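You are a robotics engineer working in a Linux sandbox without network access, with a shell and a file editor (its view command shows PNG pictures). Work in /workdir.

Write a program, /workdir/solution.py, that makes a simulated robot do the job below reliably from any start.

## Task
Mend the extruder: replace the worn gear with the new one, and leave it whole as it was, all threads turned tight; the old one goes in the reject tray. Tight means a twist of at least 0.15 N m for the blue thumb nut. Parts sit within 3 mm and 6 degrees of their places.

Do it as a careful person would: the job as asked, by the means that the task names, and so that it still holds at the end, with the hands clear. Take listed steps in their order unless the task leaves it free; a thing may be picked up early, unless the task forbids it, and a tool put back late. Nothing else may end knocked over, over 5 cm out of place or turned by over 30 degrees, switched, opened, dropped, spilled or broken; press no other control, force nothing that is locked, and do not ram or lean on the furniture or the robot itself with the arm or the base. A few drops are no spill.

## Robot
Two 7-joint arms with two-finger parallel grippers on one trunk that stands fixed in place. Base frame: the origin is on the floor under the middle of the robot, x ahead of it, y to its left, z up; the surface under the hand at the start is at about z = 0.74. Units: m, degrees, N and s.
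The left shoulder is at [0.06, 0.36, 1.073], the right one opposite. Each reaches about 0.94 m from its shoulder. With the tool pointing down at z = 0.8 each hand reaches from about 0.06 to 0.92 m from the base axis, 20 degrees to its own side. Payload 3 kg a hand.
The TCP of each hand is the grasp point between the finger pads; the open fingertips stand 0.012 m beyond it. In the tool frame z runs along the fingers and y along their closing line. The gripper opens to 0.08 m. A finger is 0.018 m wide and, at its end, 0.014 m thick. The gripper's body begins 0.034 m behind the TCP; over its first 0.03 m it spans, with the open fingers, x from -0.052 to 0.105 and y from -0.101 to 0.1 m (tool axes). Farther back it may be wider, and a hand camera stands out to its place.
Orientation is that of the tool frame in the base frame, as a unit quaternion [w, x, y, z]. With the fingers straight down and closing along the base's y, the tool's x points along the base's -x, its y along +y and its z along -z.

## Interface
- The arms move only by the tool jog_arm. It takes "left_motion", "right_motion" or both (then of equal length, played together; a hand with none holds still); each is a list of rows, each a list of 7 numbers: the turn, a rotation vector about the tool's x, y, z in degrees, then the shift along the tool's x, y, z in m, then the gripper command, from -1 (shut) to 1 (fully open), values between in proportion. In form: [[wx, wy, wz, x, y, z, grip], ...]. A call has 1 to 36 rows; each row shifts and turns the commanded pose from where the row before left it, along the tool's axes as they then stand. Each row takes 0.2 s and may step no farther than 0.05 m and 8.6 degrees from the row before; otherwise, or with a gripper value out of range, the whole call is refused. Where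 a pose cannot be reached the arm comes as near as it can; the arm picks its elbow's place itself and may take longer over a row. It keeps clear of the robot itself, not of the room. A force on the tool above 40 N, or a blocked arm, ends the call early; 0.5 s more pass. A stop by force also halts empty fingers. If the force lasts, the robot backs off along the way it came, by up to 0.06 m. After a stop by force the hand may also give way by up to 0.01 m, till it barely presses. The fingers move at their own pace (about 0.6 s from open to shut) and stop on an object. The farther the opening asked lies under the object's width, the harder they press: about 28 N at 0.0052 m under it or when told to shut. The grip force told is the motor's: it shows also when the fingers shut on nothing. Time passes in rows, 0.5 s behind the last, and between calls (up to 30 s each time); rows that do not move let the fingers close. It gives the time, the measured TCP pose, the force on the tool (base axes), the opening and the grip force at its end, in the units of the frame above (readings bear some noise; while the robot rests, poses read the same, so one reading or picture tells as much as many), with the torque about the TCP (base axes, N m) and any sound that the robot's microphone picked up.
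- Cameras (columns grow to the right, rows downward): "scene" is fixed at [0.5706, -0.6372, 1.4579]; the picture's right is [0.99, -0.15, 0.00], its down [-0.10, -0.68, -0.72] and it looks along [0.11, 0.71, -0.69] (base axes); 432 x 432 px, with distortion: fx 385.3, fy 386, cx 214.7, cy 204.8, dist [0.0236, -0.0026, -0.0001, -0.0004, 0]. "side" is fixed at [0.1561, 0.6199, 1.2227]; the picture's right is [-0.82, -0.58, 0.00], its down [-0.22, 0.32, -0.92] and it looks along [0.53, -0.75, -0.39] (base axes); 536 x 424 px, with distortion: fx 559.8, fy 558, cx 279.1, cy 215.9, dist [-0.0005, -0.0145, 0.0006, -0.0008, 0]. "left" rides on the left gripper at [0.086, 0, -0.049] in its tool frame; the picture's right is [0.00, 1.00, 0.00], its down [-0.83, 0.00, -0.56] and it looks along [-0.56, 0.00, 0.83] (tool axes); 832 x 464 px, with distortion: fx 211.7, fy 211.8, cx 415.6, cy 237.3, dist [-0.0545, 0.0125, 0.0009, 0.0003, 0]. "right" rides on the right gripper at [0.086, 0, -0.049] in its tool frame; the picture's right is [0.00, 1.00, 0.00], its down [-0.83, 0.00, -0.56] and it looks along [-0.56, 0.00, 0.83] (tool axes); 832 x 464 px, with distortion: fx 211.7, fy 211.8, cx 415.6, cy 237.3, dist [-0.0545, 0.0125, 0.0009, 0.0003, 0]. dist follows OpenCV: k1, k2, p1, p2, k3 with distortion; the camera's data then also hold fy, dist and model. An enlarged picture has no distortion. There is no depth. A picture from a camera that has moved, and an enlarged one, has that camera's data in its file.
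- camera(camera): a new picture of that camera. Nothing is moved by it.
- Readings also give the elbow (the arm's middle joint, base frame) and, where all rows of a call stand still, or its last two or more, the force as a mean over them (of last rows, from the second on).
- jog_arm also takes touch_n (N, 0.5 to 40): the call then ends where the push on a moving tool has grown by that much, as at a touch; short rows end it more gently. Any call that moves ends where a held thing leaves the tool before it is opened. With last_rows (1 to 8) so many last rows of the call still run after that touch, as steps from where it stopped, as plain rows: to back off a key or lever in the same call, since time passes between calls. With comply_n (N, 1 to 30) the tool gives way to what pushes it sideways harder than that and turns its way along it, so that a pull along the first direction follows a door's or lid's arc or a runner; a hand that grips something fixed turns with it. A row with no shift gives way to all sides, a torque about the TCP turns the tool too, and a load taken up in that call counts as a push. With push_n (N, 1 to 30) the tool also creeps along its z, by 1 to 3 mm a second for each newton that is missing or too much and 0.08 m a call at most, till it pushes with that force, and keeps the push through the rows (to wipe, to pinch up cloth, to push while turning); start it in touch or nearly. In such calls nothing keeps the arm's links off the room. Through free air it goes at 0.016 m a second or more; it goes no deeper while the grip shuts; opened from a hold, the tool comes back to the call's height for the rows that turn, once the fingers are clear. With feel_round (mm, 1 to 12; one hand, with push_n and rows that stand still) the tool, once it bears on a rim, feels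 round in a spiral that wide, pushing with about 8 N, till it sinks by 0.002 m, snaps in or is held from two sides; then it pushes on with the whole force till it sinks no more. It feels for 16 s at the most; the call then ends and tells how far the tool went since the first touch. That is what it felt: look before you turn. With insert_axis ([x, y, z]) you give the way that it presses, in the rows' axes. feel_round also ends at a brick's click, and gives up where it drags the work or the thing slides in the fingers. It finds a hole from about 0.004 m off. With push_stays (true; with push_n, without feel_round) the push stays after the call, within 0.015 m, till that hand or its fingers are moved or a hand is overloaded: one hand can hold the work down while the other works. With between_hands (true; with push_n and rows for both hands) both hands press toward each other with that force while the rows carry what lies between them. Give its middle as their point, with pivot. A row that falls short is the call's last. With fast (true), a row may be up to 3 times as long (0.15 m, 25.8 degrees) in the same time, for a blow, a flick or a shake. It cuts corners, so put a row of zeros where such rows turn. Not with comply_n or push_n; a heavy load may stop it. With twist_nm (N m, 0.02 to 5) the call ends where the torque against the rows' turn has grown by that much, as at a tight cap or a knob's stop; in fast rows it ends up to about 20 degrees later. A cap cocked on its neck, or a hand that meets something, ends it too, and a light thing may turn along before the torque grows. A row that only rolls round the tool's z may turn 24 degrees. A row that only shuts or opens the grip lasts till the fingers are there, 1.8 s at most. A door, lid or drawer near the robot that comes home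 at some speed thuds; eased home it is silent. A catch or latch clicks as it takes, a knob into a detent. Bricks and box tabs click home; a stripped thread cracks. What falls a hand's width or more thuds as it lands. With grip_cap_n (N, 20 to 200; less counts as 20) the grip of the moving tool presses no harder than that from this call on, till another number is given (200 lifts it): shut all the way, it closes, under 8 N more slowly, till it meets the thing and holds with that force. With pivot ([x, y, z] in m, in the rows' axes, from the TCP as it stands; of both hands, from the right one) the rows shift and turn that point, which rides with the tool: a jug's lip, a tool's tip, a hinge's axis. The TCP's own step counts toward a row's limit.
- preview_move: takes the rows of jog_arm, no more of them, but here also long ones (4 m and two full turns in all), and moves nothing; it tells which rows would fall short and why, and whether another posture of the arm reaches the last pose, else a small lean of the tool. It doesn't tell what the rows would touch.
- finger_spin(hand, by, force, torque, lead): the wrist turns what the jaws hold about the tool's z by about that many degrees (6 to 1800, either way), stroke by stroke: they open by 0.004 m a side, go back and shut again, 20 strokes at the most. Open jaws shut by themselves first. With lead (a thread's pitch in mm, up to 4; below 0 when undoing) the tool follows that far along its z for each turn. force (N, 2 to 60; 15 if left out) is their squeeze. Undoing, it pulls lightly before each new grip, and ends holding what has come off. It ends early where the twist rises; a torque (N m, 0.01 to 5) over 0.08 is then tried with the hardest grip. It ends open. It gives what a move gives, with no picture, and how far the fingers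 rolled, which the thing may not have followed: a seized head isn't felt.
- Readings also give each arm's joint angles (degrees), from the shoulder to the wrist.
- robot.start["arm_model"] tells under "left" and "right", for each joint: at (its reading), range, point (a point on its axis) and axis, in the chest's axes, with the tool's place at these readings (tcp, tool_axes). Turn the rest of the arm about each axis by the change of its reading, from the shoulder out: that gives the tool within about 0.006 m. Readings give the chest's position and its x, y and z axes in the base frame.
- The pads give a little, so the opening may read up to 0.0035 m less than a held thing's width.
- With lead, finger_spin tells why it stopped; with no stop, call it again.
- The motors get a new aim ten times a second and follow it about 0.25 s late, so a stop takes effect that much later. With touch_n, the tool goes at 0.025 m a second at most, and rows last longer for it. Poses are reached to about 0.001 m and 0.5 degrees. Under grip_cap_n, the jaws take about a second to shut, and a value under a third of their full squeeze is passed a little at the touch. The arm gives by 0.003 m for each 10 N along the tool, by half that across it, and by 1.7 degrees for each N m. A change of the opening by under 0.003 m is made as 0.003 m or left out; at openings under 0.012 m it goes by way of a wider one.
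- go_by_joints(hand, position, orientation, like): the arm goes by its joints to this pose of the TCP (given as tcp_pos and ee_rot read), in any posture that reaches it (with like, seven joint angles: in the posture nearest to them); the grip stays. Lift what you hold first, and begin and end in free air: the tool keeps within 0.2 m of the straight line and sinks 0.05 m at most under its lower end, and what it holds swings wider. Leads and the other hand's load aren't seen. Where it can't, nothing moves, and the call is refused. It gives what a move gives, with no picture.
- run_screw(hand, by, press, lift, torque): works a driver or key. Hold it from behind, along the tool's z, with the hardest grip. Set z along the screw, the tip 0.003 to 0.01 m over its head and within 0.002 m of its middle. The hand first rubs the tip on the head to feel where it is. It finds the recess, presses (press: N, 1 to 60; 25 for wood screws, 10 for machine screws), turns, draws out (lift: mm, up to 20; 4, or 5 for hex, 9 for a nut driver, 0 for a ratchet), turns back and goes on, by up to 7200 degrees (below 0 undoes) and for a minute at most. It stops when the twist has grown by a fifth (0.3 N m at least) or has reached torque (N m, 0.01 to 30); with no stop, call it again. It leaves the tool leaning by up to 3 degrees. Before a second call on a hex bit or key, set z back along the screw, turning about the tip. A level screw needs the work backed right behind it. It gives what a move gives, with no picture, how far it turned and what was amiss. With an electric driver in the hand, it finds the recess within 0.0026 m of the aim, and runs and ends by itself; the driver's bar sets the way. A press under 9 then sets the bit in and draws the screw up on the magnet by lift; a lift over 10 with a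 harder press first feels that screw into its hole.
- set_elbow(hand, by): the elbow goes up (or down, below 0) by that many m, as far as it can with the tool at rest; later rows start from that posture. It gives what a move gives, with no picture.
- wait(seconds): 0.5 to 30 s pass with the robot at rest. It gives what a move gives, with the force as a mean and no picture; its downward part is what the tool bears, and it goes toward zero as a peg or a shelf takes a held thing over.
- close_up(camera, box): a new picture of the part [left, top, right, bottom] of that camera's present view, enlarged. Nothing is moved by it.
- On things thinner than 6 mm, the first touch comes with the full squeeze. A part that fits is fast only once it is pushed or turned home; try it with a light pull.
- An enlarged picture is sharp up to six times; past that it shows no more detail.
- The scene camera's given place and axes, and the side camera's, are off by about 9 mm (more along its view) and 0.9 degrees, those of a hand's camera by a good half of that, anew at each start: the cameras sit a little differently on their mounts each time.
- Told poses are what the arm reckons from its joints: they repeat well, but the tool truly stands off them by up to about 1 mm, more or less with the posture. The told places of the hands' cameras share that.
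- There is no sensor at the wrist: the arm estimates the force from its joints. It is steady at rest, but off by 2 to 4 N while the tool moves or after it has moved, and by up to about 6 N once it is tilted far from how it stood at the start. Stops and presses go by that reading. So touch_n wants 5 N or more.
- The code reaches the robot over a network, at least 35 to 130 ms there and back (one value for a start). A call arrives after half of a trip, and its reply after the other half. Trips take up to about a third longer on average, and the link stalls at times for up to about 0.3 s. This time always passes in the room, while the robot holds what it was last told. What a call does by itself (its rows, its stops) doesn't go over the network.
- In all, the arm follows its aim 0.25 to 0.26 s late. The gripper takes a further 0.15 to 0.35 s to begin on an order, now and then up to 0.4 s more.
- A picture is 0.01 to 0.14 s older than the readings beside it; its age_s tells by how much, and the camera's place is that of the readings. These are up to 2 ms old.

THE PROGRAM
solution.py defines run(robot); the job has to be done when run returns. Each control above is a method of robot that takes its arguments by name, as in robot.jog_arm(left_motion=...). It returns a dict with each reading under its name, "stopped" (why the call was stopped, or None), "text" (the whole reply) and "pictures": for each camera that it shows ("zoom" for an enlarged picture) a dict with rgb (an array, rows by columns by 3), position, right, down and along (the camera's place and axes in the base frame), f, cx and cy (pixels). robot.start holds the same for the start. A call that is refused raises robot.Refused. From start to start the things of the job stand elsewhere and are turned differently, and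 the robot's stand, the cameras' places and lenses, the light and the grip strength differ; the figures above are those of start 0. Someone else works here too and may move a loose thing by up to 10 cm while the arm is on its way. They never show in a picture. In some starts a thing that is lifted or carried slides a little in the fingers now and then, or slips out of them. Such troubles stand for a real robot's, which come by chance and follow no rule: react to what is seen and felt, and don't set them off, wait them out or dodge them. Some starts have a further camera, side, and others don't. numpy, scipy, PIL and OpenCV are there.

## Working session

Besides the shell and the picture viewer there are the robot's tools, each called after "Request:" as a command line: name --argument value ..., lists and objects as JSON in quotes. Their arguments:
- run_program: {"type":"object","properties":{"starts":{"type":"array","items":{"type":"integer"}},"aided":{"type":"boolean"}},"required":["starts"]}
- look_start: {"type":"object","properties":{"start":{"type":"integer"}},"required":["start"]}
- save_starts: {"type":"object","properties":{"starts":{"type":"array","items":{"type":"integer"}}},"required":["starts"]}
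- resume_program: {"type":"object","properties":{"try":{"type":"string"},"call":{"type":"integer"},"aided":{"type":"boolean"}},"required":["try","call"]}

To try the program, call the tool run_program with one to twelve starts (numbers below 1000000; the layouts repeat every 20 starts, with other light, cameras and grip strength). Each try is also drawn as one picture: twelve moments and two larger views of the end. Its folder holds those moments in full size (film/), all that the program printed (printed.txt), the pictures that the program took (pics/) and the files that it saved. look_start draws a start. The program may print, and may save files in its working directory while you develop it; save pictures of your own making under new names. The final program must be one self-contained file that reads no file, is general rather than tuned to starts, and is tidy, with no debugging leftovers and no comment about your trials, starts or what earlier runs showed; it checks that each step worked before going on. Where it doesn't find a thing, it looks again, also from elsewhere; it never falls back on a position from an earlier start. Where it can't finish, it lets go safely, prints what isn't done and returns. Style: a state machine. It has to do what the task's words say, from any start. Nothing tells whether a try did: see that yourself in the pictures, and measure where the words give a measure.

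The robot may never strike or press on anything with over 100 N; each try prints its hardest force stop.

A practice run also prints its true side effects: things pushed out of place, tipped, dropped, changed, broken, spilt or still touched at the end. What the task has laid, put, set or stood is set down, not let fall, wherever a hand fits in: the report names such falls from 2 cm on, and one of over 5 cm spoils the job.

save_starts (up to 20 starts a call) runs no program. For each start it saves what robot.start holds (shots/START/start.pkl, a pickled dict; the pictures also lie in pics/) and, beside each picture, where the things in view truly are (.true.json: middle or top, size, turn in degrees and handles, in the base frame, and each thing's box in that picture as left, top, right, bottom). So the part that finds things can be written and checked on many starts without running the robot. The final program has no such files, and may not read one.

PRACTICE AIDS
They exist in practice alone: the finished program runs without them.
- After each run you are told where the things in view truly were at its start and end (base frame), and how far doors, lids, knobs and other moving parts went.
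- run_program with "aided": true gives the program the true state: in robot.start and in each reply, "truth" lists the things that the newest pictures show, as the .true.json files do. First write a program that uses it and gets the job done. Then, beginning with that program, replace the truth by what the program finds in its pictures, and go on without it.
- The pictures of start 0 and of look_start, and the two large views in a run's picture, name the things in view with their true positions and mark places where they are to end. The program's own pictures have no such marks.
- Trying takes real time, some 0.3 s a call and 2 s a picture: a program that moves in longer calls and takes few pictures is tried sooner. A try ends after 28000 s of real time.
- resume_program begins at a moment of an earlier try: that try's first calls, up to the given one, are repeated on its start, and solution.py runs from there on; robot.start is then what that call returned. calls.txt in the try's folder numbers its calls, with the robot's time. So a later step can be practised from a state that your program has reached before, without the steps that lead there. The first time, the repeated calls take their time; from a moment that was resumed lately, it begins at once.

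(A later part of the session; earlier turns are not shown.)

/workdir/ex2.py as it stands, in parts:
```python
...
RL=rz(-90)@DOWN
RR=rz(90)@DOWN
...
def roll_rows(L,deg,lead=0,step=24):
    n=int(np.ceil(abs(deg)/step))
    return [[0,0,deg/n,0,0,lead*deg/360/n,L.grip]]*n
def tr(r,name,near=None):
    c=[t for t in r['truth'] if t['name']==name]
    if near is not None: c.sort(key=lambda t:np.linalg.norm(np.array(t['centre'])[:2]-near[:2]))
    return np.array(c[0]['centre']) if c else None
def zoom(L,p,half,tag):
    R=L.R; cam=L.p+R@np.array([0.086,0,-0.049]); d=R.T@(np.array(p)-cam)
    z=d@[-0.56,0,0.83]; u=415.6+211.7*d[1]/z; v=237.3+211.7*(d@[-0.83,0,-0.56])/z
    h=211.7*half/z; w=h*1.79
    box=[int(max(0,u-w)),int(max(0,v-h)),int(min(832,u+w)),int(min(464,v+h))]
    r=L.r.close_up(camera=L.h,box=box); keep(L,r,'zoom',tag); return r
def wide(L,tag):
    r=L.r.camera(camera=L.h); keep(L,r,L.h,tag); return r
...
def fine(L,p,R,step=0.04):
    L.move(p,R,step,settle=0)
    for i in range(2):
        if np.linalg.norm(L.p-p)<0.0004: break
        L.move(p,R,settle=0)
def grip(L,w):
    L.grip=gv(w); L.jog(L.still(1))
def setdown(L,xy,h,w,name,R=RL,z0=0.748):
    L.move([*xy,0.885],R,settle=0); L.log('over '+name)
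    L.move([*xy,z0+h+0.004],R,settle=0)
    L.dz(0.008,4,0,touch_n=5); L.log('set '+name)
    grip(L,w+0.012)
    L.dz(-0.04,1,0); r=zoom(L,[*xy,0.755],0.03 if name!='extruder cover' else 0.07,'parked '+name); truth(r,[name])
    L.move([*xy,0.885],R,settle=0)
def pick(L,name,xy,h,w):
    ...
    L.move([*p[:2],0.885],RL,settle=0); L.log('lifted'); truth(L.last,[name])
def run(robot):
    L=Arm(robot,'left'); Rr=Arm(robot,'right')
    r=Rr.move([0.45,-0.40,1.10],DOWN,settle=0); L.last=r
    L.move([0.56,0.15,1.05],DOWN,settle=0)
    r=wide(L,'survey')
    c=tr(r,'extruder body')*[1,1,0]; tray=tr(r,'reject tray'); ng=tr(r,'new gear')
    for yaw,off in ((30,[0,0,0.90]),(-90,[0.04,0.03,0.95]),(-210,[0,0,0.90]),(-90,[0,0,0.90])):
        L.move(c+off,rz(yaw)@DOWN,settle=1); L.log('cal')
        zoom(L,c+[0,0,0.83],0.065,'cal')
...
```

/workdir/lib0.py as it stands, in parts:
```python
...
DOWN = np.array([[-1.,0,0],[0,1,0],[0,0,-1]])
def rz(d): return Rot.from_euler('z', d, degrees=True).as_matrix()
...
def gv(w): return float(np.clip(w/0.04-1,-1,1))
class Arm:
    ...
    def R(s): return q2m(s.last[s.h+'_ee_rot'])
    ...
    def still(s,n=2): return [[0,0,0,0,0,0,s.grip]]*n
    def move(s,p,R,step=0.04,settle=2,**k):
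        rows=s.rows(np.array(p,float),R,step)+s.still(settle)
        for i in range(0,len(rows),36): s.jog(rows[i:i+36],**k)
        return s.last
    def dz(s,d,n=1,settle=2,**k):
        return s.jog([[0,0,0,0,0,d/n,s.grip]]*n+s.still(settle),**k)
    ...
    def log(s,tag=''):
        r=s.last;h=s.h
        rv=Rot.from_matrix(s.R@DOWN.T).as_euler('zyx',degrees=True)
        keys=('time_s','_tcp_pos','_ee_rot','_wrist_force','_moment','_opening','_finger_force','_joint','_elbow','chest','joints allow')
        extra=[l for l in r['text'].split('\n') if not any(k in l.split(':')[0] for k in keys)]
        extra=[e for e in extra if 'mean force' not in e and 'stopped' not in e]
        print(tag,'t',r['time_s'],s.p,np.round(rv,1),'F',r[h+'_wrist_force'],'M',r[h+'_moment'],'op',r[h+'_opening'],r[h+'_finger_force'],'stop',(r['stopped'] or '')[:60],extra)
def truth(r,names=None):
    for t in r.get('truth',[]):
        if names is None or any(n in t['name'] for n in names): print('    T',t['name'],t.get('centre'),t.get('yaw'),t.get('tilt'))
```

View /workdir/my/a.png

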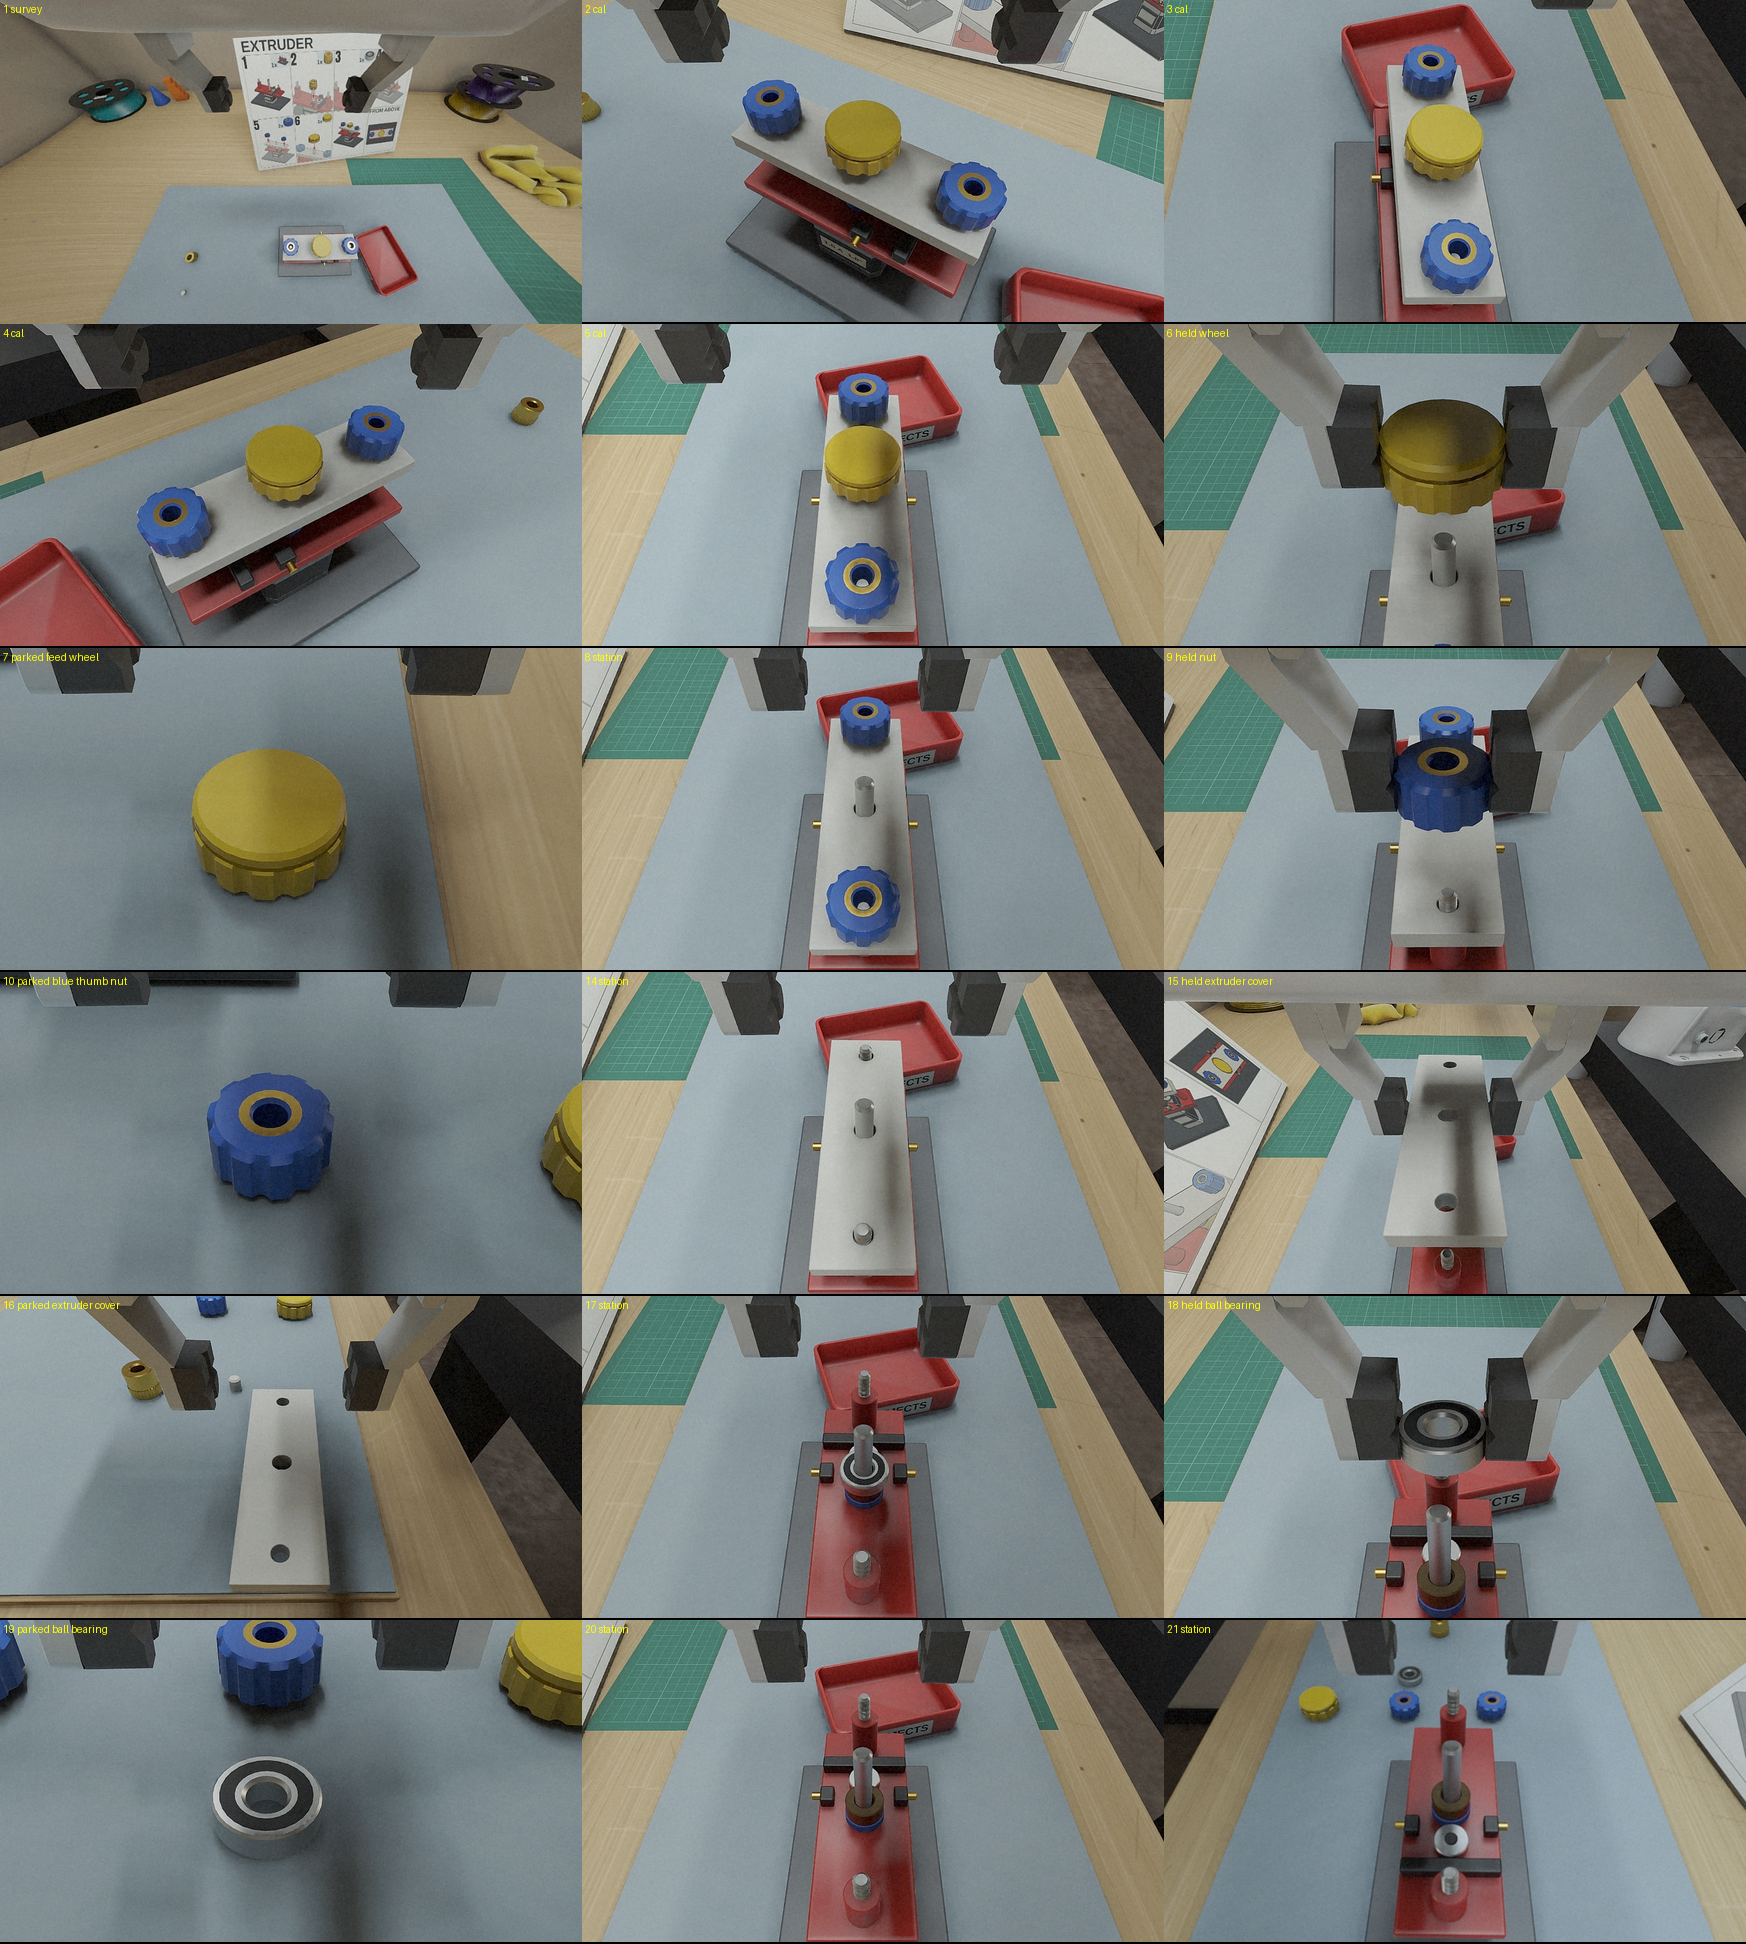

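```bash
cd /workdir; python3 - <<'E'
s=open('ex2.py').read()
head=s[:s.index('def run(robot):')]
body='''
class Lost(Exception): pass
_jog=Arm.jog
def jog(s,rows,**k):
    r=_jog(s,rows,**k)
    if r['stopped'] and 'as much as was asked' not in r['stopped'] and 'torque grew' not in r['stopped']:
        print('!!! STOP',r['time_s'],r['stopped']); s.log('!!!')
        if 'left' in r['stopped'].split(':')[-1] or 'leave' in r['stopped'] or 'slip' in r['stopped']: raise Lost(s)
    return r
Arm.jog=jog
def rel(L,name):
    p=tr(L.last,name,L.p); t=[t for t in L.last['truth'] if t['name']==name and np.allclose(t['centre'],p)][0]
    print('   inhand',name,(p-L.p)*1000,t['yaw'],t['tilt']); return p-L.p
def put(L,name,target,h,ztop,z,w,rng,mag):
    r=zoom(L,target*[1,1,0]+[0,0,0.84],0.065,'before '+name); d=rel(L,name)
    a=rng.uniform(0,6.28); off=mag*np.array([np.cos(a),np.sin(a),0])
    fine(L,target*[1,1,0]-d*[1,1,0]+off+[0,0,ztop+h+0.003],RL); print('   offset',off*1000); L.log('above '+name)
    d=L.p[2]-z+0.004
    L.dz(d,max(1,int(d/0.004)),0,touch_n=8); L.log('insert'); truth(L.last,[name,'body'])
    if L.p[2]>z+0.003:
        L.jog(L.still(4),push_n=10,feel_round=4); L.log('FEEL'); truth(L.last,[name,'body'])
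        d=L.p[2]-z+0.004
        L.dz(d,max(1,int(d/0.004)),0,touch_n=8); L.log('insert2'); truth(L.last,[name,'body'])
def station(L,c):
    L.move(c+[0,0,0.90],RL,0.03,settle=1); r=zoom(L,c+[0,0,0.83],0.065,'station')
    return tr(r,'extruder body')*[1,1,0]
def run(robot):
    try: job(robot)
    except Lost as e:
        L=e.args[0]; robot.wait(seconds=2); L.grip=1; L.move(L.p*[1,1,0]+[0,0,0.97],L.R); r=wide(L,'lost'); truth(r)
        robot.camera(camera='scene')
def job(robot):
    rng=np.random.default_rng(int(robot.start['left_tcp_pos'][0]*1e4))
    mag=rng.choice([0.001,0.0015,0.002,0.0025,0.003]); print('MAG',mag)
    L=Arm(robot,'left'); Rr=Arm(robot,'right')
    r=Rr.move([0.45,-0.40,1.10],DOWN,settle=0); L.last=r
    L.move([0.62,0.12,1.02],DOWN,settle=0)
    r=wide(L,'survey')
    c=tr(r,'extruder body')*[1,1,0]; tray=tr(r,'reject tray'); ng=tr(r,'new gear')
    for yaw,off in ((30,[0,0,0.90]),(-90,[0.04,0.03,0.95]),(-210,[0,0,0.90]),(-90,[0,0,0.90])):
        L.move(c+off,rz(yaw)@DOWN,settle=1)
        r=zoom(L,c+[0,0,0.83],0.065,'cal')
        c=tr(r,'extruder body')*[1,1,0]
    ng=tr(wide(L,'wide'),'new gear') if tr(L.last,'new gear') is not None else ng
    taken=[(ng[:2],0.01,0.01),(c[:2]+[-0.075,0.24],0.005,0.005)]
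    spots={}
    for name,hx,hy in (('extruder cover',0.018,0.058),('feed wheel',0.015,0.015),('n0',0.012,0.012),('n1',0.012,0.012),('ball bearing',0.011,0.011)):
        cand=[c[:2]+[x,y] for y in np.arange(0.13,0.36-hy,0.01) for x in np.arange(-0.11,0.071,0.01)]
        cand=[p for p in cand if p[1]-hy>c[1]+0.10 and all(abs(p[0]-q[0])>hx+qx+0.035 or abs(p[1]-q[1])>hy+qy+0.02 for q,qx,qy in taken)]
        spots[name]=cand[0]; taken.append((cand[0],hx,hy))
    wy=rng.choice([0,15]); RW=rz(-90+wy)@DOWN; print('wheel yaw',wy)
    L.grip=gv(0.046); fine(L,c+[0,0,0.854],RW,0.02); grip(L,0); L.log('wheel')
    L.dz(-0.016,8,0); L.log('pulled'); L.move(c+[0,0,0.885],RL,settle=0); zoom(L,L.p-[0,0,0.02],0.04,'held wheel'); rel(L,'feed wheel')
    setdown(L,spots['feed wheel'],0.013,0.030,'feed wheel')
    for k,s in enumerate((1,-1)):
        L.grip=gv(0.034)
        c=station(L,c)
        n=c+[0,0.046*s,0]
        L.move(n+[0,0,0.87],RL,settle=0); L.jog(roll_rows(L,120))
        fine(L,n+[0,0,0.8478],rz(-210)@DOWN,0.02)
        for i in range(9):
            L.grip=-1; rows=L.still(1)+roll_rows(L,-288,0.0008)
            if i<4:
                L.grip=gv(0.034); rows+=L.still(1)+roll_rows(L,288); L.jog(rows)
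            else:
                L.jog(rows); z=L.p[2]; L.dz(-0.003,2,0); L.log('pull %d'%i)
                if L.p[2]-z>0.0015: break
                L.jog([[0,0,0,0,0,0.003,-1]]+[[0,0,0,0,0,0,gv(0.034)]]+[[0,0,24,0,0,0,gv(0.034)]]*12)
        L.move(n+[0,0,0.885],L.R,settle=0); L.jog(roll_rows(L,168)); L.move(n+[0,0,0.885],RL,settle=0)
        r=zoom(L,L.p-[0,0,0.02],0.04,'held nut'); rel(L,'blue thumb nut')
        setdown(L,spots['n%d'%k],0.0138,0.024,'blue thumb nut')
    for name,z,w,h in (('extruder cover',0.839,0.036,0.013),('ball bearing',0.831,0.022,0.013)):
        L.grip=gv(w+0.014)
        c=station(L,c)
        fine(L,c+[0,0,z],RL,0.02); grip(L,0); L.log(name)
        L.move(c+[0,0,0.885],RL,0.01,settle=0); r=zoom(L,L.p-[0,0,0.02],0.04 if w<0.03 else 0.07,'held '+name); rel(L,name)
        setdown(L,spots[name],h,w,name)
    c=station(L,c)
    L.move(c+[0,0.24,0.95],RL,settle=0); wide(L,'all parked'); L.move(c+[0,0.32,0.95],RL,settle=0)
    Rr.last=L.last; Rr.grip=gv(0.032)
    Rr.move(c+[0,0,0.90],RR,settle=1); r=zoom(Rr,c+[0,0,0.83],0.065,'station')
    fine(Rr,c+[0,0,0.8225],RR,0.02); grip(Rr,0); Rr.log('worn')
    Rr.move(c+[0,0,0.885],RR,0.01,settle=0); r=zoom(Rr,Rr.p-[0,0,0.02],0.04,'held worn'); rel(Rr,'worn gear')
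    Rr.move([tray[0],tray[1],0.885],RR,settle=0); tray=tr(wide(Rr,'tray'),'reject tray')
    setdown(Rr,tray[:2],0.0205,0.018,'worn gear',RR,0.752)
    Rr.move([0.45,-0.40,1.10],RR,settle=0); L.last=Rr.last
    c=station(L,c)
    for name,xy,z,w,h in (('new gear',ng[:2],0.8225,0.018,0.0205),('ball bearing',spots['ball bearing'],0.831,0.022,0.013),('extruder cover',spots['extruder cover'],0.839,0.036,0.013)):
        pick(L,name,xy,h,w)
        if 'cover' in name: L.move(c+[-0.06,0,0.89],RL,settle=0); zoom(L,c+[-0.02,0,0.84],0.075,'aside')
        L.move(c+[0,0,0.885],RL,settle=0)
        put(L,name,c,h,0.851,z,w,rng,mag)
        grip(L,w+0.012); c=station(L,c); truth(L.last,[name,'body'])
    for k,s in enumerate((1,-1)):
        pick(L,'blue thumb nut',spots['n%d'%k],0.0138,0.024)
        n=c+[0,0.046*s,0]
        L.move(n+[0,0,0.875],RL,settle=0)
        put(L,'blue thumb nut',n,0.0138,0.842,0.8525,0.024,rng,mag)
        L.jog(roll_rows(L,120,0.001)); L.log('first')
        L.grip=gv(0.034); L.jog(L.still(1)+roll_rows(L,-288)); tot=120
        for i in range(8):
            L.grip=-1; L.jog(L.still(1)); r=L.jog(roll_rows(L,288,0.001),twist_nm=0.35); L.log('roll'); truth(r,['nut'])
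            if r['stopped']: break
            L.grip=gv(0.034); L.jog(L.still(1)+roll_rows(L,-288))
        for i in range(4): L.jog(roll_rows(L,6,0,3)); L.log('more'); truth(L.last,['nut'])
        grip(L,0.034); L.log('open'); L.dz(-0.03,1,0)
        y=Rot.from_matrix(L.R@DOWN.T).as_euler('zyx',degrees=True)[0]; y=y-360 if y>100 else y
        L.jog(roll_rows(L,y+90))
        c=station(L,c)
    pick(L,'feed wheel',spots['feed wheel'],0.013,0.03)
    L.move(c+[0,0,0.885],RL,settle=0)
    put(L,'feed wheel',c,0.013,0.851,0.854,0.03,rng,mag)
    for i in range(6): L.dz(0.002,1,0); L.log('press'); truth(L.last,['wheel'])
    for i in range(8):
        L.dz(-0.002,1,0); L.log('relax'); truth(L.last,['wheel'])
        if L.last['left_wrist_force'][2]<-4: break
    grip(L,0.045); station(L,c); truth(L.last)
'''
open('ex3.py','w').write(head+body)
E
cat lib0.py ex3.py > solution.py
```

```text
(no output)
```

Request:
run_program --starts '[1,2,3,4,5,6,7,9,10,11,13,17]' --aided true

```text
start 1: the program ran to its end; ended at 483 s after 312 calls; force stops 2, the hardest at 40 N; side effects: none; picture: runs/011_start1/film.png
truly, at the start (base frame, m): new gear middle [0.622, 0.253, 0.756], turned 105.0 degrees; extruder cover middle [0.585, 0.05, 0.83], turned -90.0 degrees; blue thumb nut middle [0.585, 0.096, 0.841], turned -90.0 degrees; blue thumb nut middle [0.585, 0.004, 0.841], turned -90.0 degrees; feed wheel middle [0.585, 0.05, 0.848], turned -90.0 degrees; worn gear middle [0.585, 0.05, 0.81], turned -90.0 degrees; scrap top [0.556, -0.089, 0.752], turned -175.0 degrees; reject tray middle [0.556, -0.089, 0.76], turned -175.0 degrees; extruder body middle [0.585, 0.05, 0.799], turned -90.0 degrees; extruder parts board middle [0.585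, 0.05, 0.748], turned -90.0 degrees; extruder leaflet middle [0.896, 0.137, 0.873], turned -84.0 degrees
truly, at the end (base frame, m): new gear middle [0.588, 0.057, 0.81], turned 96.0 degrees; ball bearing middle [0.588, 0.057, 0.821], turned -99.0 degrees; extruder cover middle [0.588, 0.058, 0.83], turned -102.0 degrees; blue thumb nut middle [0.597, 0.102, 0.841], turned 156.0 degrees; blue thumb nut middle [0.579, 0.012, 0.841], turned 163.0 degrees; feed wheel middle [0.475, 0.18, 0.755], turned -89.0 degrees; worn gear middle [0.556, -0.089, 0.76], turned -92.0 degrees; scrap top [0.556, -0.089, 0.752], turned -175.0 degrees; extruder body middle [0.588, 0.057, 0.799], turned -101.0 degrees; extruder parts board middle [0.585, 0.05, 0.748], turned -90.0 degrees; reject tray middle [0.556, -0.089, 0.76], turned -175.0 degrees; extruder leaflet middle [0.896, 0.137, 0.873], turned -84.0 degrees
20.5] M [0.18, 0.22, 0.24] op 0.0 28.8 stop  ['stops so far: 2, the hardest at 40 N']
    T feed wheel [0.475, 0.18, 0.755] -89.0 0
press t 474.7 [0.582  0.0066 0.8589] [78.1  0.2 -0.3] F [-4.5, 4.4, 25.0] M [0.2, 0.26, 0.21] op 0.0 29.9 stop  ['stops so far: 2, the hardest at 40 N']
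    T feed wheel [0.475, 0.18, 0.755] -89.0 0
relax t 475.5 [0.582  0.0065 0.859 ] [78.1  0.3 -0.4] F [-3.7, 3.6, 20.7] M [0.18, 0.22, 0.1] op 0.0 29.1 stop  ['stops so far: 2, the hardest at 40 N']
    T feed wheel [0.475, 0.18, 0.755] -89.0 0
relax t 476.2 [0.582  0.0064 0.859 ] [78.1  0.3 -0.4] F [-3.3, 2.6, 16.8] M [0.16, 0.19, 0.13] op 0.0 29.1 stop  ['stops so far: 2, the hardest at 40 N']
    T feed wheel [0.475, 0.18, 0.755] -89.0 0
relax t 477.0 [0.5821 0.0063 0.859 ] [78.1  0.3 -0.4] F [-2.3, 1.6, 12.6] M [0.14, 0.16, 0.21] op 0.0 28.7 stop  ['stops so far: 2, the hardest at 40 N']
    T feed wheel [0.475, 0.18, 0.755] -89.0 0
relax t 477.7 [0.5821 0.0063 0.8591] [78.1  0.2 -0.5] F [1.2, -1.4, 7.9] M [0.09, 0.1, 0.24] op 0.0 28.4 stop  ['stops so far: 2, the hardest at 40 N']
    T feed wheel [0.475, 0.18, 0.755] -89.0 0
relax t 478.5 [0.5821 0.0063 0.8591] [78.1  0.3 -0.4] F [-1.5, -0.2, 4.1] M [0.06, 0.12, 0.22] op 0.0 28.9 stop  ['stops so far: 2, the hardest at 40 N']
    T feed wheel [0.475, 0.18, 0.755] -89.0 0
relax t 479.2 [0.5812 0.0068 0.8592] [78.   0.3 -0.4] F [0.0, -1.2, 0.3] M [0.13, 0.08, 0.25] op 0.0 28.5 stop  ['stops so far: 2, the hardest at 40 N']
    T feed wheel [0.475, 0.18, 0.755] -89.0 0
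relax t 480.0 [0.5817 0.0063 0.8615] [78.1  0.2 -0.5] F [-0.1, -1.7, 0.0] M [0.1, 0.01, 0.0] op 0.0 28.7 stop  ['stops so far: 2, the hardest at 40 N']
    T feed wheel [0.475, 0.18, 0.755] -89.0 0
relax t 480.8 [0.5815 0.0063 0.863 ] [78.1  0.2 -0.5] F [-0.8, -2.2, 0.7] M [0.2, -0.04, 0.06] op 0.0 28.6 stop  ['stops so far: 2, the hardest at 40 N']
    T feed wheel [0.475, 0.18, 0.755] -89.0 0
    T new gear [0.588, 0.057, 0.81] 96.0 0
    T ball bearing [0.588, 0.057, 0.821] -99.0 0
    T extruder cover [0.588, 0.058, 0.83] -102.0 0
    T blue thumb nut [0.597, 0.102, 0.841] 156.0 0
    T blue thumb nut [0.579, 0.012, 0.841] 163.0 0
    T feed wheel [0.475, 0.18, 0.755] -89.0 0
    T worn gear [0.556, -0.089, 0.76] -92.0 0
    T scrap None -175.0 None
    T extruder body [0.588, 0.057, 0.799] -101.0 0
    T extruder parts board [0.585, 0.05, 0.748] -90.0 0
    T reject tray [0.556, -0.089, 0.76] -175.0 0
    T extruder leaflet [0.896, 0.137, 0.873] -84.0 0

start 2: the program crashed; ended at 16 s after 12 calls; force stops 0; side effects: none; picture: runs/011_start2/film.png
truly, at the start (base frame, m): new gear middle [0.645, 0.184, 0.756], turned -171.0 degrees; extruder cover middle [0.635, -0.05, 0.83], turned -90.0 degrees; blue thumb nut middle [0.635, -0.004, 0.841], turned -90.0 degrees; blue thumb nut middle [0.635, -0.096, 0.841], turned -90.0 degrees; feed wheel middle [0.635, -0.05, 0.848], turned -90.0 degrees; worn gear middle [0.635, -0.05, 0.81], turned -90.0 degrees; scrap top [0.565, -0.29, 0.752], turned -90.0 degrees; extruder body middle [0.635, -0.05, 0.799], turned -90.0 degrees; reject tray middle [0.565, -0.29, 0.76], turned -90.0 degrees; extruder parts board middle [0.635, -0.05, 0.748], turned -90.0 degrees
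truly, at the end (base frame, m): new gear middle [0.645, 0.184, 0.756], turned -171.0 degrees; extruder cover middle [0.635, -0.05, 0.83], turned -90.0 degrees; blue thumb nut middle [0.635, -0.004, 0.841], turned -90.0 degrees; blue thumb nut middle [0.635, -0.096, 0.841], turned -90.0 degrees; feed wheel middle [0.635, -0.05, 0.848], turned -90.0 degrees; worn gear middle [0.635, -0.05, 0.81], turned -90.0 degrees; scrap top [0.565, -0.29, 0.752], turned -90.0 degrees; extruder body middle [0.635, -0.05, 0.799], turned -90.0 degrees; extruder parts board middle [0.635, -0.05, 0.748], turned -90.0 degrees; reject tray middle [0.565, -0.29, 0.76], turned -90.0 degrees; extruder leaflet middle [0.957, -0.115, 0.873], turned -84.0 degrees
MAG 0.0025
Traceback (most recent call last):
  File "solution.py", line 121, in run
    try: job(robot)
         ~~~^^^^^^^
  File "solution.py", line 143, in job
    spots[name]=cand[0]; taken.append((cand[0],hx,hy))
                ~~~~^^^
IndexError: list index out of range

start 3: the program ran to its end; ended at 448 s after 298 calls; force stops 2, the hardest at 487 N; side effects: ex base tipped; ex base was pushed out of place; picture: runs/011_start3/film.png
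truly, at the start (base frame, m): new gear middle [0.567, 0.199, 0.756], turned -53.0 degrees; extruder cover middle [0.535, 0.0, 0.83], turned -90.0 degrees; blue thumb nut middle [0.535, 0.046, 0.841], turned -90.0 degrees; blue thumb nut middle [0.535, -0.046, 0.841], turned -90.0 degrees; feed wheel middle [0.535, 0.0, 0.848], turned -90.0 degrees; worn gear middle [0.535, 0.0, 0.81], turned -90.0 degrees; scrap top [0.529, -0.136, 0.752], turned -169.0 degrees; reject tray middle [0.529, -0.136, 0.76], turned -169.0 degrees; extruder body middle [0.535, 0.0, 0.799], turned -90.0 degrees; extruder parts board middle [0.535, 0.0, 0.748], turned -90.0 degrees; extruder leaflet middle [0.882, -0.065, 0.873], turned -102.0 degrees
truly, at the end (base frame, m): new gear middle [0.475, -0.043, 0.757], turned -96.0 degrees; ball bearing middle [0.62, -0.063, 0.759], turned 0.0 degrees; extruder cover middle [0.577, -0.008, 0.752], turned 89.0 degrees; blue thumb nut middle [0.579, -0.084, 0.761], turned 142.0 degrees; blue thumb nut middle [1.121, 0.793, 0.749], turned 37.0 degrees; feed wheel middle [0.608, -0.011, 0.758], turned -59.0 degrees; worn gear middle [0.529, -0.146, 0.76], turned -85.0 degrees; scrap top [0.527, -0.146, 0.752], turned -179.0 degrees; extruder body middle [0.635, -0.104, 0.775], turned 21.0 degrees; reject tray middle [0.527, -0.146, 0.76], turned -179.0 degrees; extruder parts board middle [0.536, 0.0, 0.748], turned -90.0 degrees; extruder leaflet middle [0.882, -0.065, 0.873], turned -102.0 degrees
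67 -0.105   0.838 ] [-89.8  -0.1   0.1] F [-1.4, 0.6, 3.5] M [-0.23, -0.1, 0.17] op 0.0293 37.3 stop  ['stops so far: 2, the hardest at 487 N']
    T feed wheel [0.637, -0.105, 0.832] -90.0 2
relax t 440.3 [ 0.6367 -0.1049  0.8408] [-89.8  -0.1   0.1] F [-1.7, -0.4, 2.5] M [-0.16, -0.11, -0.04] op 0.0293 36.9 stop  ['stops so far: 2, the hardest at 487 N']
    T feed wheel [0.637, -0.105, 0.835] -90.0 2
relax t 441.1 [ 0.6368 -0.1049  0.8418] [-89.8  -0.1   0.1] F [-1.8, -0.5, 1.8] M [-0.17, -0.14, -0.08] op 0.0293 36.4 stop  ['stops so far: 2, the hardest at 487 N']
    T feed wheel [0.637, -0.105, 0.836] -90.0 2
relax t 441.9 [ 0.6367 -0.1049  0.8442] [-89.8  -0.1   0.1] F [-1.4, -0.6, 1.2] M [-0.11, -0.08, -0.12] op 0.0293 37.0 stop  ['stops so far: 2, the hardest at 487 N']
    T feed wheel [0.637, -0.105, 0.838] -90.0 2
relax t 442.7 [ 0.6367 -0.1049  0.8462] [-89.8  -0.1   0.1] F [-0.8, -0.3, 0.9] M [-0.14, -0.03, -0.16] op 0.0293 36.9 stop  ['stops so far: 2, the hardest at 487 N']
    T feed wheel [0.637, -0.105, 0.84] -90.0 2
relax t 443.5 [ 0.6368 -0.1048  0.8481] [-89.8  -0.1   0.1] F [-0.7, -0.7, 0.9] M [-0.12, -0.02, -0.22] op 0.0293 37.0 stop  ['stops so far: 2, the hardest at 487 N']
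    T feed wheel [0.637, -0.105, 0.842] -90.0 2
relax t 444.2 [ 0.6367 -0.1048  0.8499] [-89.8  -0.1   0.1] F [-0.8, -0.8, 0.9] M [-0.09, -0.02, -0.19] op 0.0293 36.9 stop  ['stops so far: 2, the hardest at 487 N']
    T feed wheel [0.637, -0.105, 0.844] -90.0 2
relax t 445.0 [ 0.6369 -0.1048  0.8522] [-89.8  -0.1   0.1] F [-1.7, -0.9, 1.7] M [-0.11, -0.13, -0.21] op 0.0293 37.2 stop  ['stops so far: 2, the hardest at 487 N']
    T feed wheel [0.637, -0.105, 0.846] -90.0 2
relax t 445.8 [ 0.6368 -0.1047  0.8539] [-89.8  -0.1   0.1] F [-2.1, -0.9, 1.6] M [-0.04, -0.15, -0.21] op 0.0293 36.9 stop  ['stops so far: 2, the hardest at 487 N']
    T feed wheel [0.637, -0.105, 0.848] -90.0 2
    T new gear [0.475, -0.043, 0.757] -96.0 90
    T ball bearing [0.62, -0.063, 0.759] 0.0 114
    T extruder cover [0.577, -0.008, 0.752] 89.0 180
    T blue thumb nut [0.579, -0.084, 0.761] 142.0 110
    T blue thumb nut [1.121, 0.793, 0.749] 37.0 14
    T feed wheel [0.608, -0.011, 0.758] -59.0 19
    T worn gear [0.529, -0.146, 0.76] -85.0 0
    T scrap None -179.0 None
    T extruder body [0.635, -0.104, 0.775] 21.0 110
    T reject tray [0.527, -0.146, 0.76] -179.0 0
    T extruder parts board [0.536, 0.0, 0.748] -90.0 0
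    T extruder leaflet [0.882, -0.065, 0.873] -102.0 0

start 4: the program ran to its end; ended at 477 s after 316 calls; force stops 3, the hardest at 40 N; side effects: none; picture: runs/011_start4/film.png
truly, at the start (base frame, m): new gear middle [0.434, 0.259, 0.756], turned 33.0 degrees; extruder cover middle [0.485, 0.1, 0.83], turned -90.0 degrees; blue thumb nut middle [0.485, 0.146, 0.841], turned -90.0 degrees; blue thumb nut middle [0.485, 0.054, 0.841], turned -90.0 degrees; feed wheel middle [0.485, 0.1, 0.848], turned -90.0 degrees; worn gear middle [0.485, 0.1, 0.81], turned -90.0 degrees; scrap top [0.415, -0.14, 0.752], turned -90.0 degrees; extruder leaflet middle [0.812, 0.062, 0.873], turned -94.0 degrees; extruder body middle [0.485, 0.1, 0.799], turned -90.0 degrees; reject tray middle [0.415, -0.14, 0.76], turned -90.0 degrees; extruder parts board middle [0.485, 0.1, 0.748], turned -90.0 degrees
truly, at the end (base frame, m): new gear middle [0.492, 0.11, 0.81], turned 30.0 degrees; ball bearing middle [0.492, 0.11, 0.821], turned -91.0 degrees; extruder cover middle [0.492, 0.11, 0.83], turned -94.0 degrees; blue thumb nut middle [0.495, 0.156, 0.841], turned 158.0 degrees; blue thumb nut middle [0.375, 0.281, 0.755], turned -44.0 degrees; feed wheel middle [0.492, 0.11, 0.848], turned -92.0 degrees; worn gear middle [0.415, -0.14, 0.76], turned -89.0 degrees; scrap top [0.415, -0.14, 0.752], turned -90.0 degrees; extruder body middle [0.492, 0.11, 0.799], turned -94.0 degrees; extruder parts board middle [0.485, 0.1, 0.748], turned -90.0 degrees; reject tray middle [0.415, -0.14, 0.76], turned -90.0 degrees; extruder leaflet middle [0.812, 0.062, 0.873], turned -94.0 degrees; yellow cloth middle [0.659, -0.531, 0.761], its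 own corners [[0.602, -0.595, 0.741], [0.577, -0.528, 0.741], [0.732, -0.54, 0.741], [0.708, -0.645, 0.742]], 24% lying open
d wheel [0.492, 0.11, 0.848] -92.0 0
press t 468.0 [0.4917 0.1092 0.8506] [-90.6  -0.4  -0.2] F [-3.2, 7.3, 32.8] M [0.05, 0.34, 0.19] op 0.029 37.6 stop  ['stops so far: 3, the hardest at 40 N']
    T feed wheel [0.492, 0.11, 0.848] -92.0 0
relax t 468.7 [0.4917 0.1091 0.8506] [-90.6  -0.4  -0.2] F [-2.8, 6.6, 30.0] M [0.02, 0.35, 0.19] op 0.029 37.4 stop  ['stops so far: 3, the hardest at 40 N']
    T feed wheel [0.492, 0.11, 0.848] -92.0 0
relax t 469.5 [0.4917 0.1091 0.8505] [-90.6  -0.2  -0.3] F [-2.3, 5.5, 25.4] M [0.0, 0.47, 0.23] op 0.029 38.4 stop  ['stops so far: 3, the hardest at 40 N']
    T feed wheel [0.492, 0.11, 0.848] -92.0 0
relax t 470.2 [0.4917 0.1091 0.8505] [-90.6  -0.1  -0.2] F [-1.5, 4.7, 20.6] M [-0.02, 0.45, 0.21] op 0.029 37.8 stop  ['stops so far: 3, the hardest at 40 N']
    T feed wheel [0.492, 0.11, 0.848] -92.0 0
relax t 471.0 [0.4917 0.1091 0.8505] [-90.6  -0.1  -0.2] F [-0.9, 3.3, 15.5] M [-0.02, 0.41, 0.22] op 0.029 37.7 stop  ['stops so far: 3, the hardest at 40 N']
    T feed wheel [0.492, 0.11, 0.848] -92.0 0
relax t 471.7 [0.4917 0.1091 0.8505] [-90.8  -0.2  -0.3] F [-0.2, 2.3, 10.5] M [-0.05, 0.34, 0.17] op 0.029 38.2 stop  ['stops so far: 3, the hardest at 40 N']
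    T feed wheel [0.492, 0.11, 0.848] -92.0 0
relax t 472.5 [0.4917 0.1091 0.8505] [-90.8  -0.2  -0.3] F [0.5, 1.2, 5.4] M [-0.09, 0.3, 0.14] op 0.029 37.8 stop  ['stops so far: 3, the hardest at 40 N']
    T feed wheel [0.492, 0.11, 0.848] -92.0 0
relax t 473.2 [0.4917 0.1091 0.8505] [-90.9  -0.3  -0.3] F [1.5, -0.2, -0.9] M [-0.1, 0.22, 0.14] op 0.029 38.1 stop  ['stops so far: 3, the hardest at 40 N']
    T feed wheel [0.492, 0.11, 0.848] -92.0 0
relax t 474.0 [0.4917 0.1091 0.8505] [-90.8  -0.3  -0.2] F [1.2, -0.5, -6.6] M [-0.08, 0.23, 0.17] op 0.0291 38.3 stop  ['stops so far: 3, the hardest at 40 N']
    T feed wheel [0.492, 0.11, 0.848] -92.0 0
    T new gear [0.492, 0.11, 0.81] 30.0 0
    T ball bearing [0.492, 0.11, 0.821] -91.0 0
    T extruder cover [0.492, 0.11, 0.83] -94.0 0
    T blue thumb nut [0.495, 0.156, 0.841] 158.0 0
    T blue thumb nut [0.375, 0.281, 0.755] -44.0 0
    T feed wheel [0.492, 0.11, 0.848] -92.0 0
    T worn gear [0.415, -0.14, 0.76] -89.0 0
    T scrap None -90.0 None
    T extruder body [0.492, 0.11, 0.799] -94.0 0
    T extruder parts board [0.485, 0.1, 0.748] -90.0 0
    T reject tray [0.415, -0.14, 0.76] -90.0 0
    T extruder leaflet [0.812, 0.062, 0.873] -94.0 0
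    T yellow cloth [0.659, -0.531, 0.761] None None

start 5: the program ran to its end; ended at 389 s after 251 calls; force stops 1, the hardest at 40 N; side effects: none; picture: runs/011_start5/film.png
truly, at the start (base frame, m): new gear middle [0.59, 0.284, 0.756], turned 14.0 degrees; extruder cover middle [0.685, 0.1, 0.83], turned -90.0 degrees; blue thumb nut middle [0.685, 0.146, 0.841], turned -90.0 degrees; blue thumb nut middle [0.685, 0.054, 0.841], turned -90.0 degrees; feed wheel middle [0.685, 0.1, 0.848], turned -90.0 degrees; worn gear middle [0.685, 0.1, 0.81], turned -90.0 degrees; scrap top [0.615, -0.14, 0.752], turned -90.0 degrees; reject tray middle [0.615, -0.14, 0.76], turned -90.0 degrees; extruder body middle [0.685, 0.1, 0.799], turned -90.0 degrees; extruder parts board middle [0.685, 0.1, 0.748], turned -90.0 degrees
truly, at the end (base frame, m): new gear middle [0.687, 0.108, 0.81], turned 11.0 degrees; extruder cover middle [0.687, 0.108, 0.83], turned -94.0 degrees; blue thumb nut middle [0.689, 0.154, 0.841], turned 92.0 degrees; blue thumb nut middle [0.729, 0.222, 0.755], turned -45.0 degrees; feed wheel middle [0.575, 0.23, 0.755], turned -105.0 degrees; worn gear middle [0.615, -0.139, 0.76], turned -89.0 degrees; scrap top [0.615, -0.14, 0.752], turned -90.0 degrees; extruder body middle [0.687, 0.108, 0.799], turned -93.0 degrees; extruder parts board middle [0.685, 0.1, 0.748], turned -90.0 degrees; extruder leaflet middle [0.972, 0.205, 0.873], turned -95.0 degrees; reject tray middle [0.615, -0.14, 0.76], turned -90.0 degrees
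.9 [0.6872 0.149  0.8458] [-90.2   0.   -0.2] F [-0.7, -0.6, 1.9] M [-0.12, 0.13, 0.09] op 0.0229 29.0 stop  ['stops so far: 1, the hardest at 40 N']
    T blue thumb nut [0.687, 0.153, 0.841] 102.0 0
    T blue thumb nut [0.745, 0.28, 0.755] -45.0 0
more t 367.9 [0.687  0.1499 0.8459] [-95.9   0.   -0.2] F [-2.5, 0.9, 4.0] M [0.25, 0.08, 0.31] op 0.0229 28.9 stop  ['stops so far: 1, the hardest at 40 N']
    T blue thumb nut [0.687, 0.153, 0.84] 100.0 0
    T blue thumb nut [0.745, 0.28, 0.755] -45.0 0
more t 369.0 [0.6872 0.1503 0.8459] [-101.7    0.    -0. ] F [-3.2, 1.7, 3.9] M [0.07, -0.02, 0.38] op 0.0229 29.4 stop  ['stops so far: 1, the hardest at 40 N']
    T blue thumb nut [0.688, 0.153, 0.841] 96.0 0
    T blue thumb nut [0.745, 0.28, 0.755] -45.0 0
more t 370.0 [0.6882 0.1507 0.8457] [-108.    -0.1    0.1] F [-0.3, 3.3, 1.8] M [-0.08, -0.06, 0.32] op 0.0229 29.2 stop  ['stops so far: 1, the hardest at 40 N']
    T blue thumb nut [0.689, 0.154, 0.841] 92.0 0
    T blue thumb nut [0.745, 0.28, 0.755] -45.0 0
open t 371.0 [0.6877 0.149  0.8458] [-108.    0.   -0.] F [0.4, 0.8, 1.2] M [-0.17, -0.04, 0.03] op 0.0341 0.1 stop  ['stops so far: 1, the hardest at 40 N']
picked blue thumb nut t 381.0 [0.7448 0.281  0.7615] [-89.9   0.    0.2] F [0.0, 0.4, 0.5] M [-0.01, 0.02, 0.0] op 0.0226 29.1 stop  ['stops so far: 1, the hardest at 40 N']
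lifted t 382.4 [0.7439 0.2796 0.8839] [-89.8   0.2  -0.1] F [-0.3, 0.4, -0.1] M [-0.14, -0.19, 0.08] op 0.0226 29.1 stop  ['stops so far: 1, the hardest at 40 N']
    T blue thumb nut [0.689, 0.154, 0.841] 92.0 0
    T blue thumb nut [0.744, 0.279, 0.878] -45.0 0
!!! STOP 384.0 stopped in row 4 (left hand): the held thing left the tool; the commanded pose is now the measured one
!!! t 384.0 [0.715  0.1681 0.8808] [-90.3   0.2  -0.3] F [-0.8, 1.1, 0.7] M [-0.18, -0.19, -0.02] op 0.0 23.2 stop stopped in row 4 (left hand): the held thing left the tool;  ['heard: thud', 'stops so far: 1, the hardest at 40 N']
    T new gear [0.687, 0.108, 0.81] 11.0 0
    T extruder cover [0.687, 0.108, 0.83] -94.0 0
    T blue thumb nut [0.689, 0.154, 0.841] 92.0 0
    T blue thumb nut [0.729, 0.222, 0.755] -45.0 0
    T feed wheel [0.575, 0.23, 0.755] -105.0 0
    T worn gear [0.615, -0.139, 0.76] -89.0 0
    T scrap None -90.0 None
    T extruder body [0.687, 0.108, 0.799] -93.0 0
    T extruder parts board [0.685, 0.1, 0.748] -90.0 0
    T extruder leaflet [0.972, 0.205, 0.873] -95.0 0
    T reject tray [0.615, -0.14, 0.76] -90.0 0

start 6: the program ran to its end; ended at 446 s after 303 calls; force stops 2, the hardest at 40 N; side effects: none; picture: runs/011_start6/film.png
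truly, at the start (base frame, m): new gear middle [0.637, 0.267, 0.756], turned 135.0 degrees; extruder cover middle [0.635, 0.05, 0.83], turned -90.0 degrees; blue thumb nut middle [0.635, 0.096, 0.841], turned -90.0 degrees; blue thumb nut middle [0.635, 0.004, 0.841], turned -90.0 degrees; feed wheel middle [0.635, 0.05, 0.848], turned -90.0 degrees; worn gear middle [0.635, 0.05, 0.81], turned -90.0 degrees; scrap top [0.565, -0.19, 0.752], turned -90.0 degrees; reject tray middle [0.565, -0.19, 0.76], turned -90.0 degrees; extruder body middle [0.635, 0.05, 0.799], turned -90.0 degrees; extruder parts board middle [0.635, 0.05, 0.748], turned -90.0 degrees
truly, at the end (base frame, m): new gear middle [0.633, 0.051, 0.81], turned 125.0 degrees; ball bearing middle [0.634, 0.051, 0.821], turned -112.0 degrees; extruder cover middle [0.634, 0.05, 0.845], turned -95.0 degrees; blue thumb nut middle [0.637, 0.097, 0.84], turned -179.0 degrees; blue thumb nut middle [0.644, -0.116, 0.755], turned -63.0 degrees; feed wheel middle [0.633, 0.048, 0.856], turned -105.0 degrees; worn gear middle [0.566, -0.192, 0.76], turned -90.0 degrees; scrap top [0.565, -0.19, 0.752], turned -90.0 degrees; extruder body middle [0.633, 0.051, 0.799], turned -94.0 degrees; extruder parts board middle [0.635, 0.05, 0.748], turned -90.0 degrees; reject tray middle [0.565, -0.19, 0.76], turned -90.0 degrees; extruder leaflet middle [0.955, -0.004, 0.873], turned -95.0 degrees
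    T feed wheel [0.633, 0.05, 0.857] -105.0 2
press t 437.8 [0.633  0.0497 0.8619] [-89.7  -0.1   0.4] F [-7.6, 4.7, 25.4] M [0.25, -0.16, 0.17] op 0.0285 39.2 stop  ['stops so far: 2, the hardest at 40 N']
    T feed wheel [0.633, 0.05, 0.857] -105.0 3
relax t 438.6 [0.6331 0.0497 0.8619] [-89.7  -0.1   0.2] F [-6.6, 3.8, 21.7] M [0.23, -0.17, 0.18] op 0.0285 39.2 stop  ['stops so far: 2, the hardest at 40 N']
    T feed wheel [0.633, 0.05, 0.857] -105.0 3
relax t 439.3 [0.6332 0.0497 0.8619] [-89.7   0.    0.3] F [-5.4, 2.9, 17.4] M [0.16, -0.18, 0.14] op 0.0285 39.2 stop  ['stops so far: 2, the hardest at 40 N']
    T feed wheel [0.633, 0.05, 0.857] -105.0 3
relax t 440.1 [0.6332 0.0497 0.8619] [-89.7   0.1   0.2] F [-4.1, 1.9, 13.4] M [0.13, -0.18, 0.16] op 0.0285 39.1 stop  ['stops so far: 2, the hardest at 40 N']
    T feed wheel [0.633, 0.05, 0.857] -105.0 3
relax t 440.8 [0.6332 0.0497 0.862 ] [-89.8   0.1   0.2] F [-2.8, 0.9, 9.3] M [0.09, -0.2, 0.13] op 0.0285 38.9 stop  ['stops so far: 2, the hardest at 40 N']
    T feed wheel [0.633, 0.05, 0.857] -105.0 3
relax t 441.6 [0.6332 0.0497 0.862 ] [-89.8   0.2   0.2] F [-1.5, 0.0, 5.3] M [0.06, -0.21, 0.11] op 0.0285 38.6 stop  ['stops so far: 2, the hardest at 40 N']
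    T feed wheel [0.633, 0.05, 0.857] -105.0 3
relax t 442.3 [0.6332 0.0497 0.8622] [-89.8   0.2   0.1] F [-0.3, -1.2, 0.2] M [0.01, -0.21, 0.09] op 0.0285 39.5 stop  ['stops so far: 2, the hardest at 40 N']
    T feed wheel [0.633, 0.05, 0.857] -105.0 3
relax t 443.0 [0.6333 0.0501 0.864 ] [-89.8   0.2   0.1] F [-0.8, -0.3, -0.9] M [-0.06, -0.08, 0.03] op 0.0285 39.2 stop  ['stops so far: 2, the hardest at 40 N']
    T feed wheel [0.633, 0.05, 0.859] -105.0 2
relax t 443.8 [0.6332 0.0498 0.8662] [-89.8   0.2   0.1] F [-1.1, -0.5, -1.8] M [0.03, -0.13, -0.03] op 0.0285 39.3 stop  ['stops so far: 2, the hardest at 40 N']
    T feed wheel [0.633, 0.05, 0.861] -105.0 2
    T new gear [0.633, 0.051, 0.81] 125.0 0
    T ball bearing [0.634, 0.051, 0.821] -112.0 0
    T extruder cover [0.634, 0.05, 0.845] -95.0 10
    T blue thumb nut [0.637, 0.097, 0.84] -179.0 0
    T blue thumb nut [0.644, -0.116, 0.755] -63.0 180
    T feed wheel [0.633, 0.048, 0.856] -105.0 13
    T worn gear [0.566, -0.192, 0.76] -90.0 0
    T scrap None -90.0 None
    T extruder body [0.633, 0.051, 0.799] -94.0 0
    T extruder parts board [0.635, 0.05, 0.748] -90.0 0
    T reject tray [0.565, -0.19, 0.76] -90.0 0
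    T extruder leaflet [0.955, -0.004, 0.873] -95.0 0

start 7: the program ran to its end; ended at 501 s after 317 calls; force stops 1, the hardest at 40 N; side effects: ex nut1 on the floor; picture: runs/011_start7/film.png
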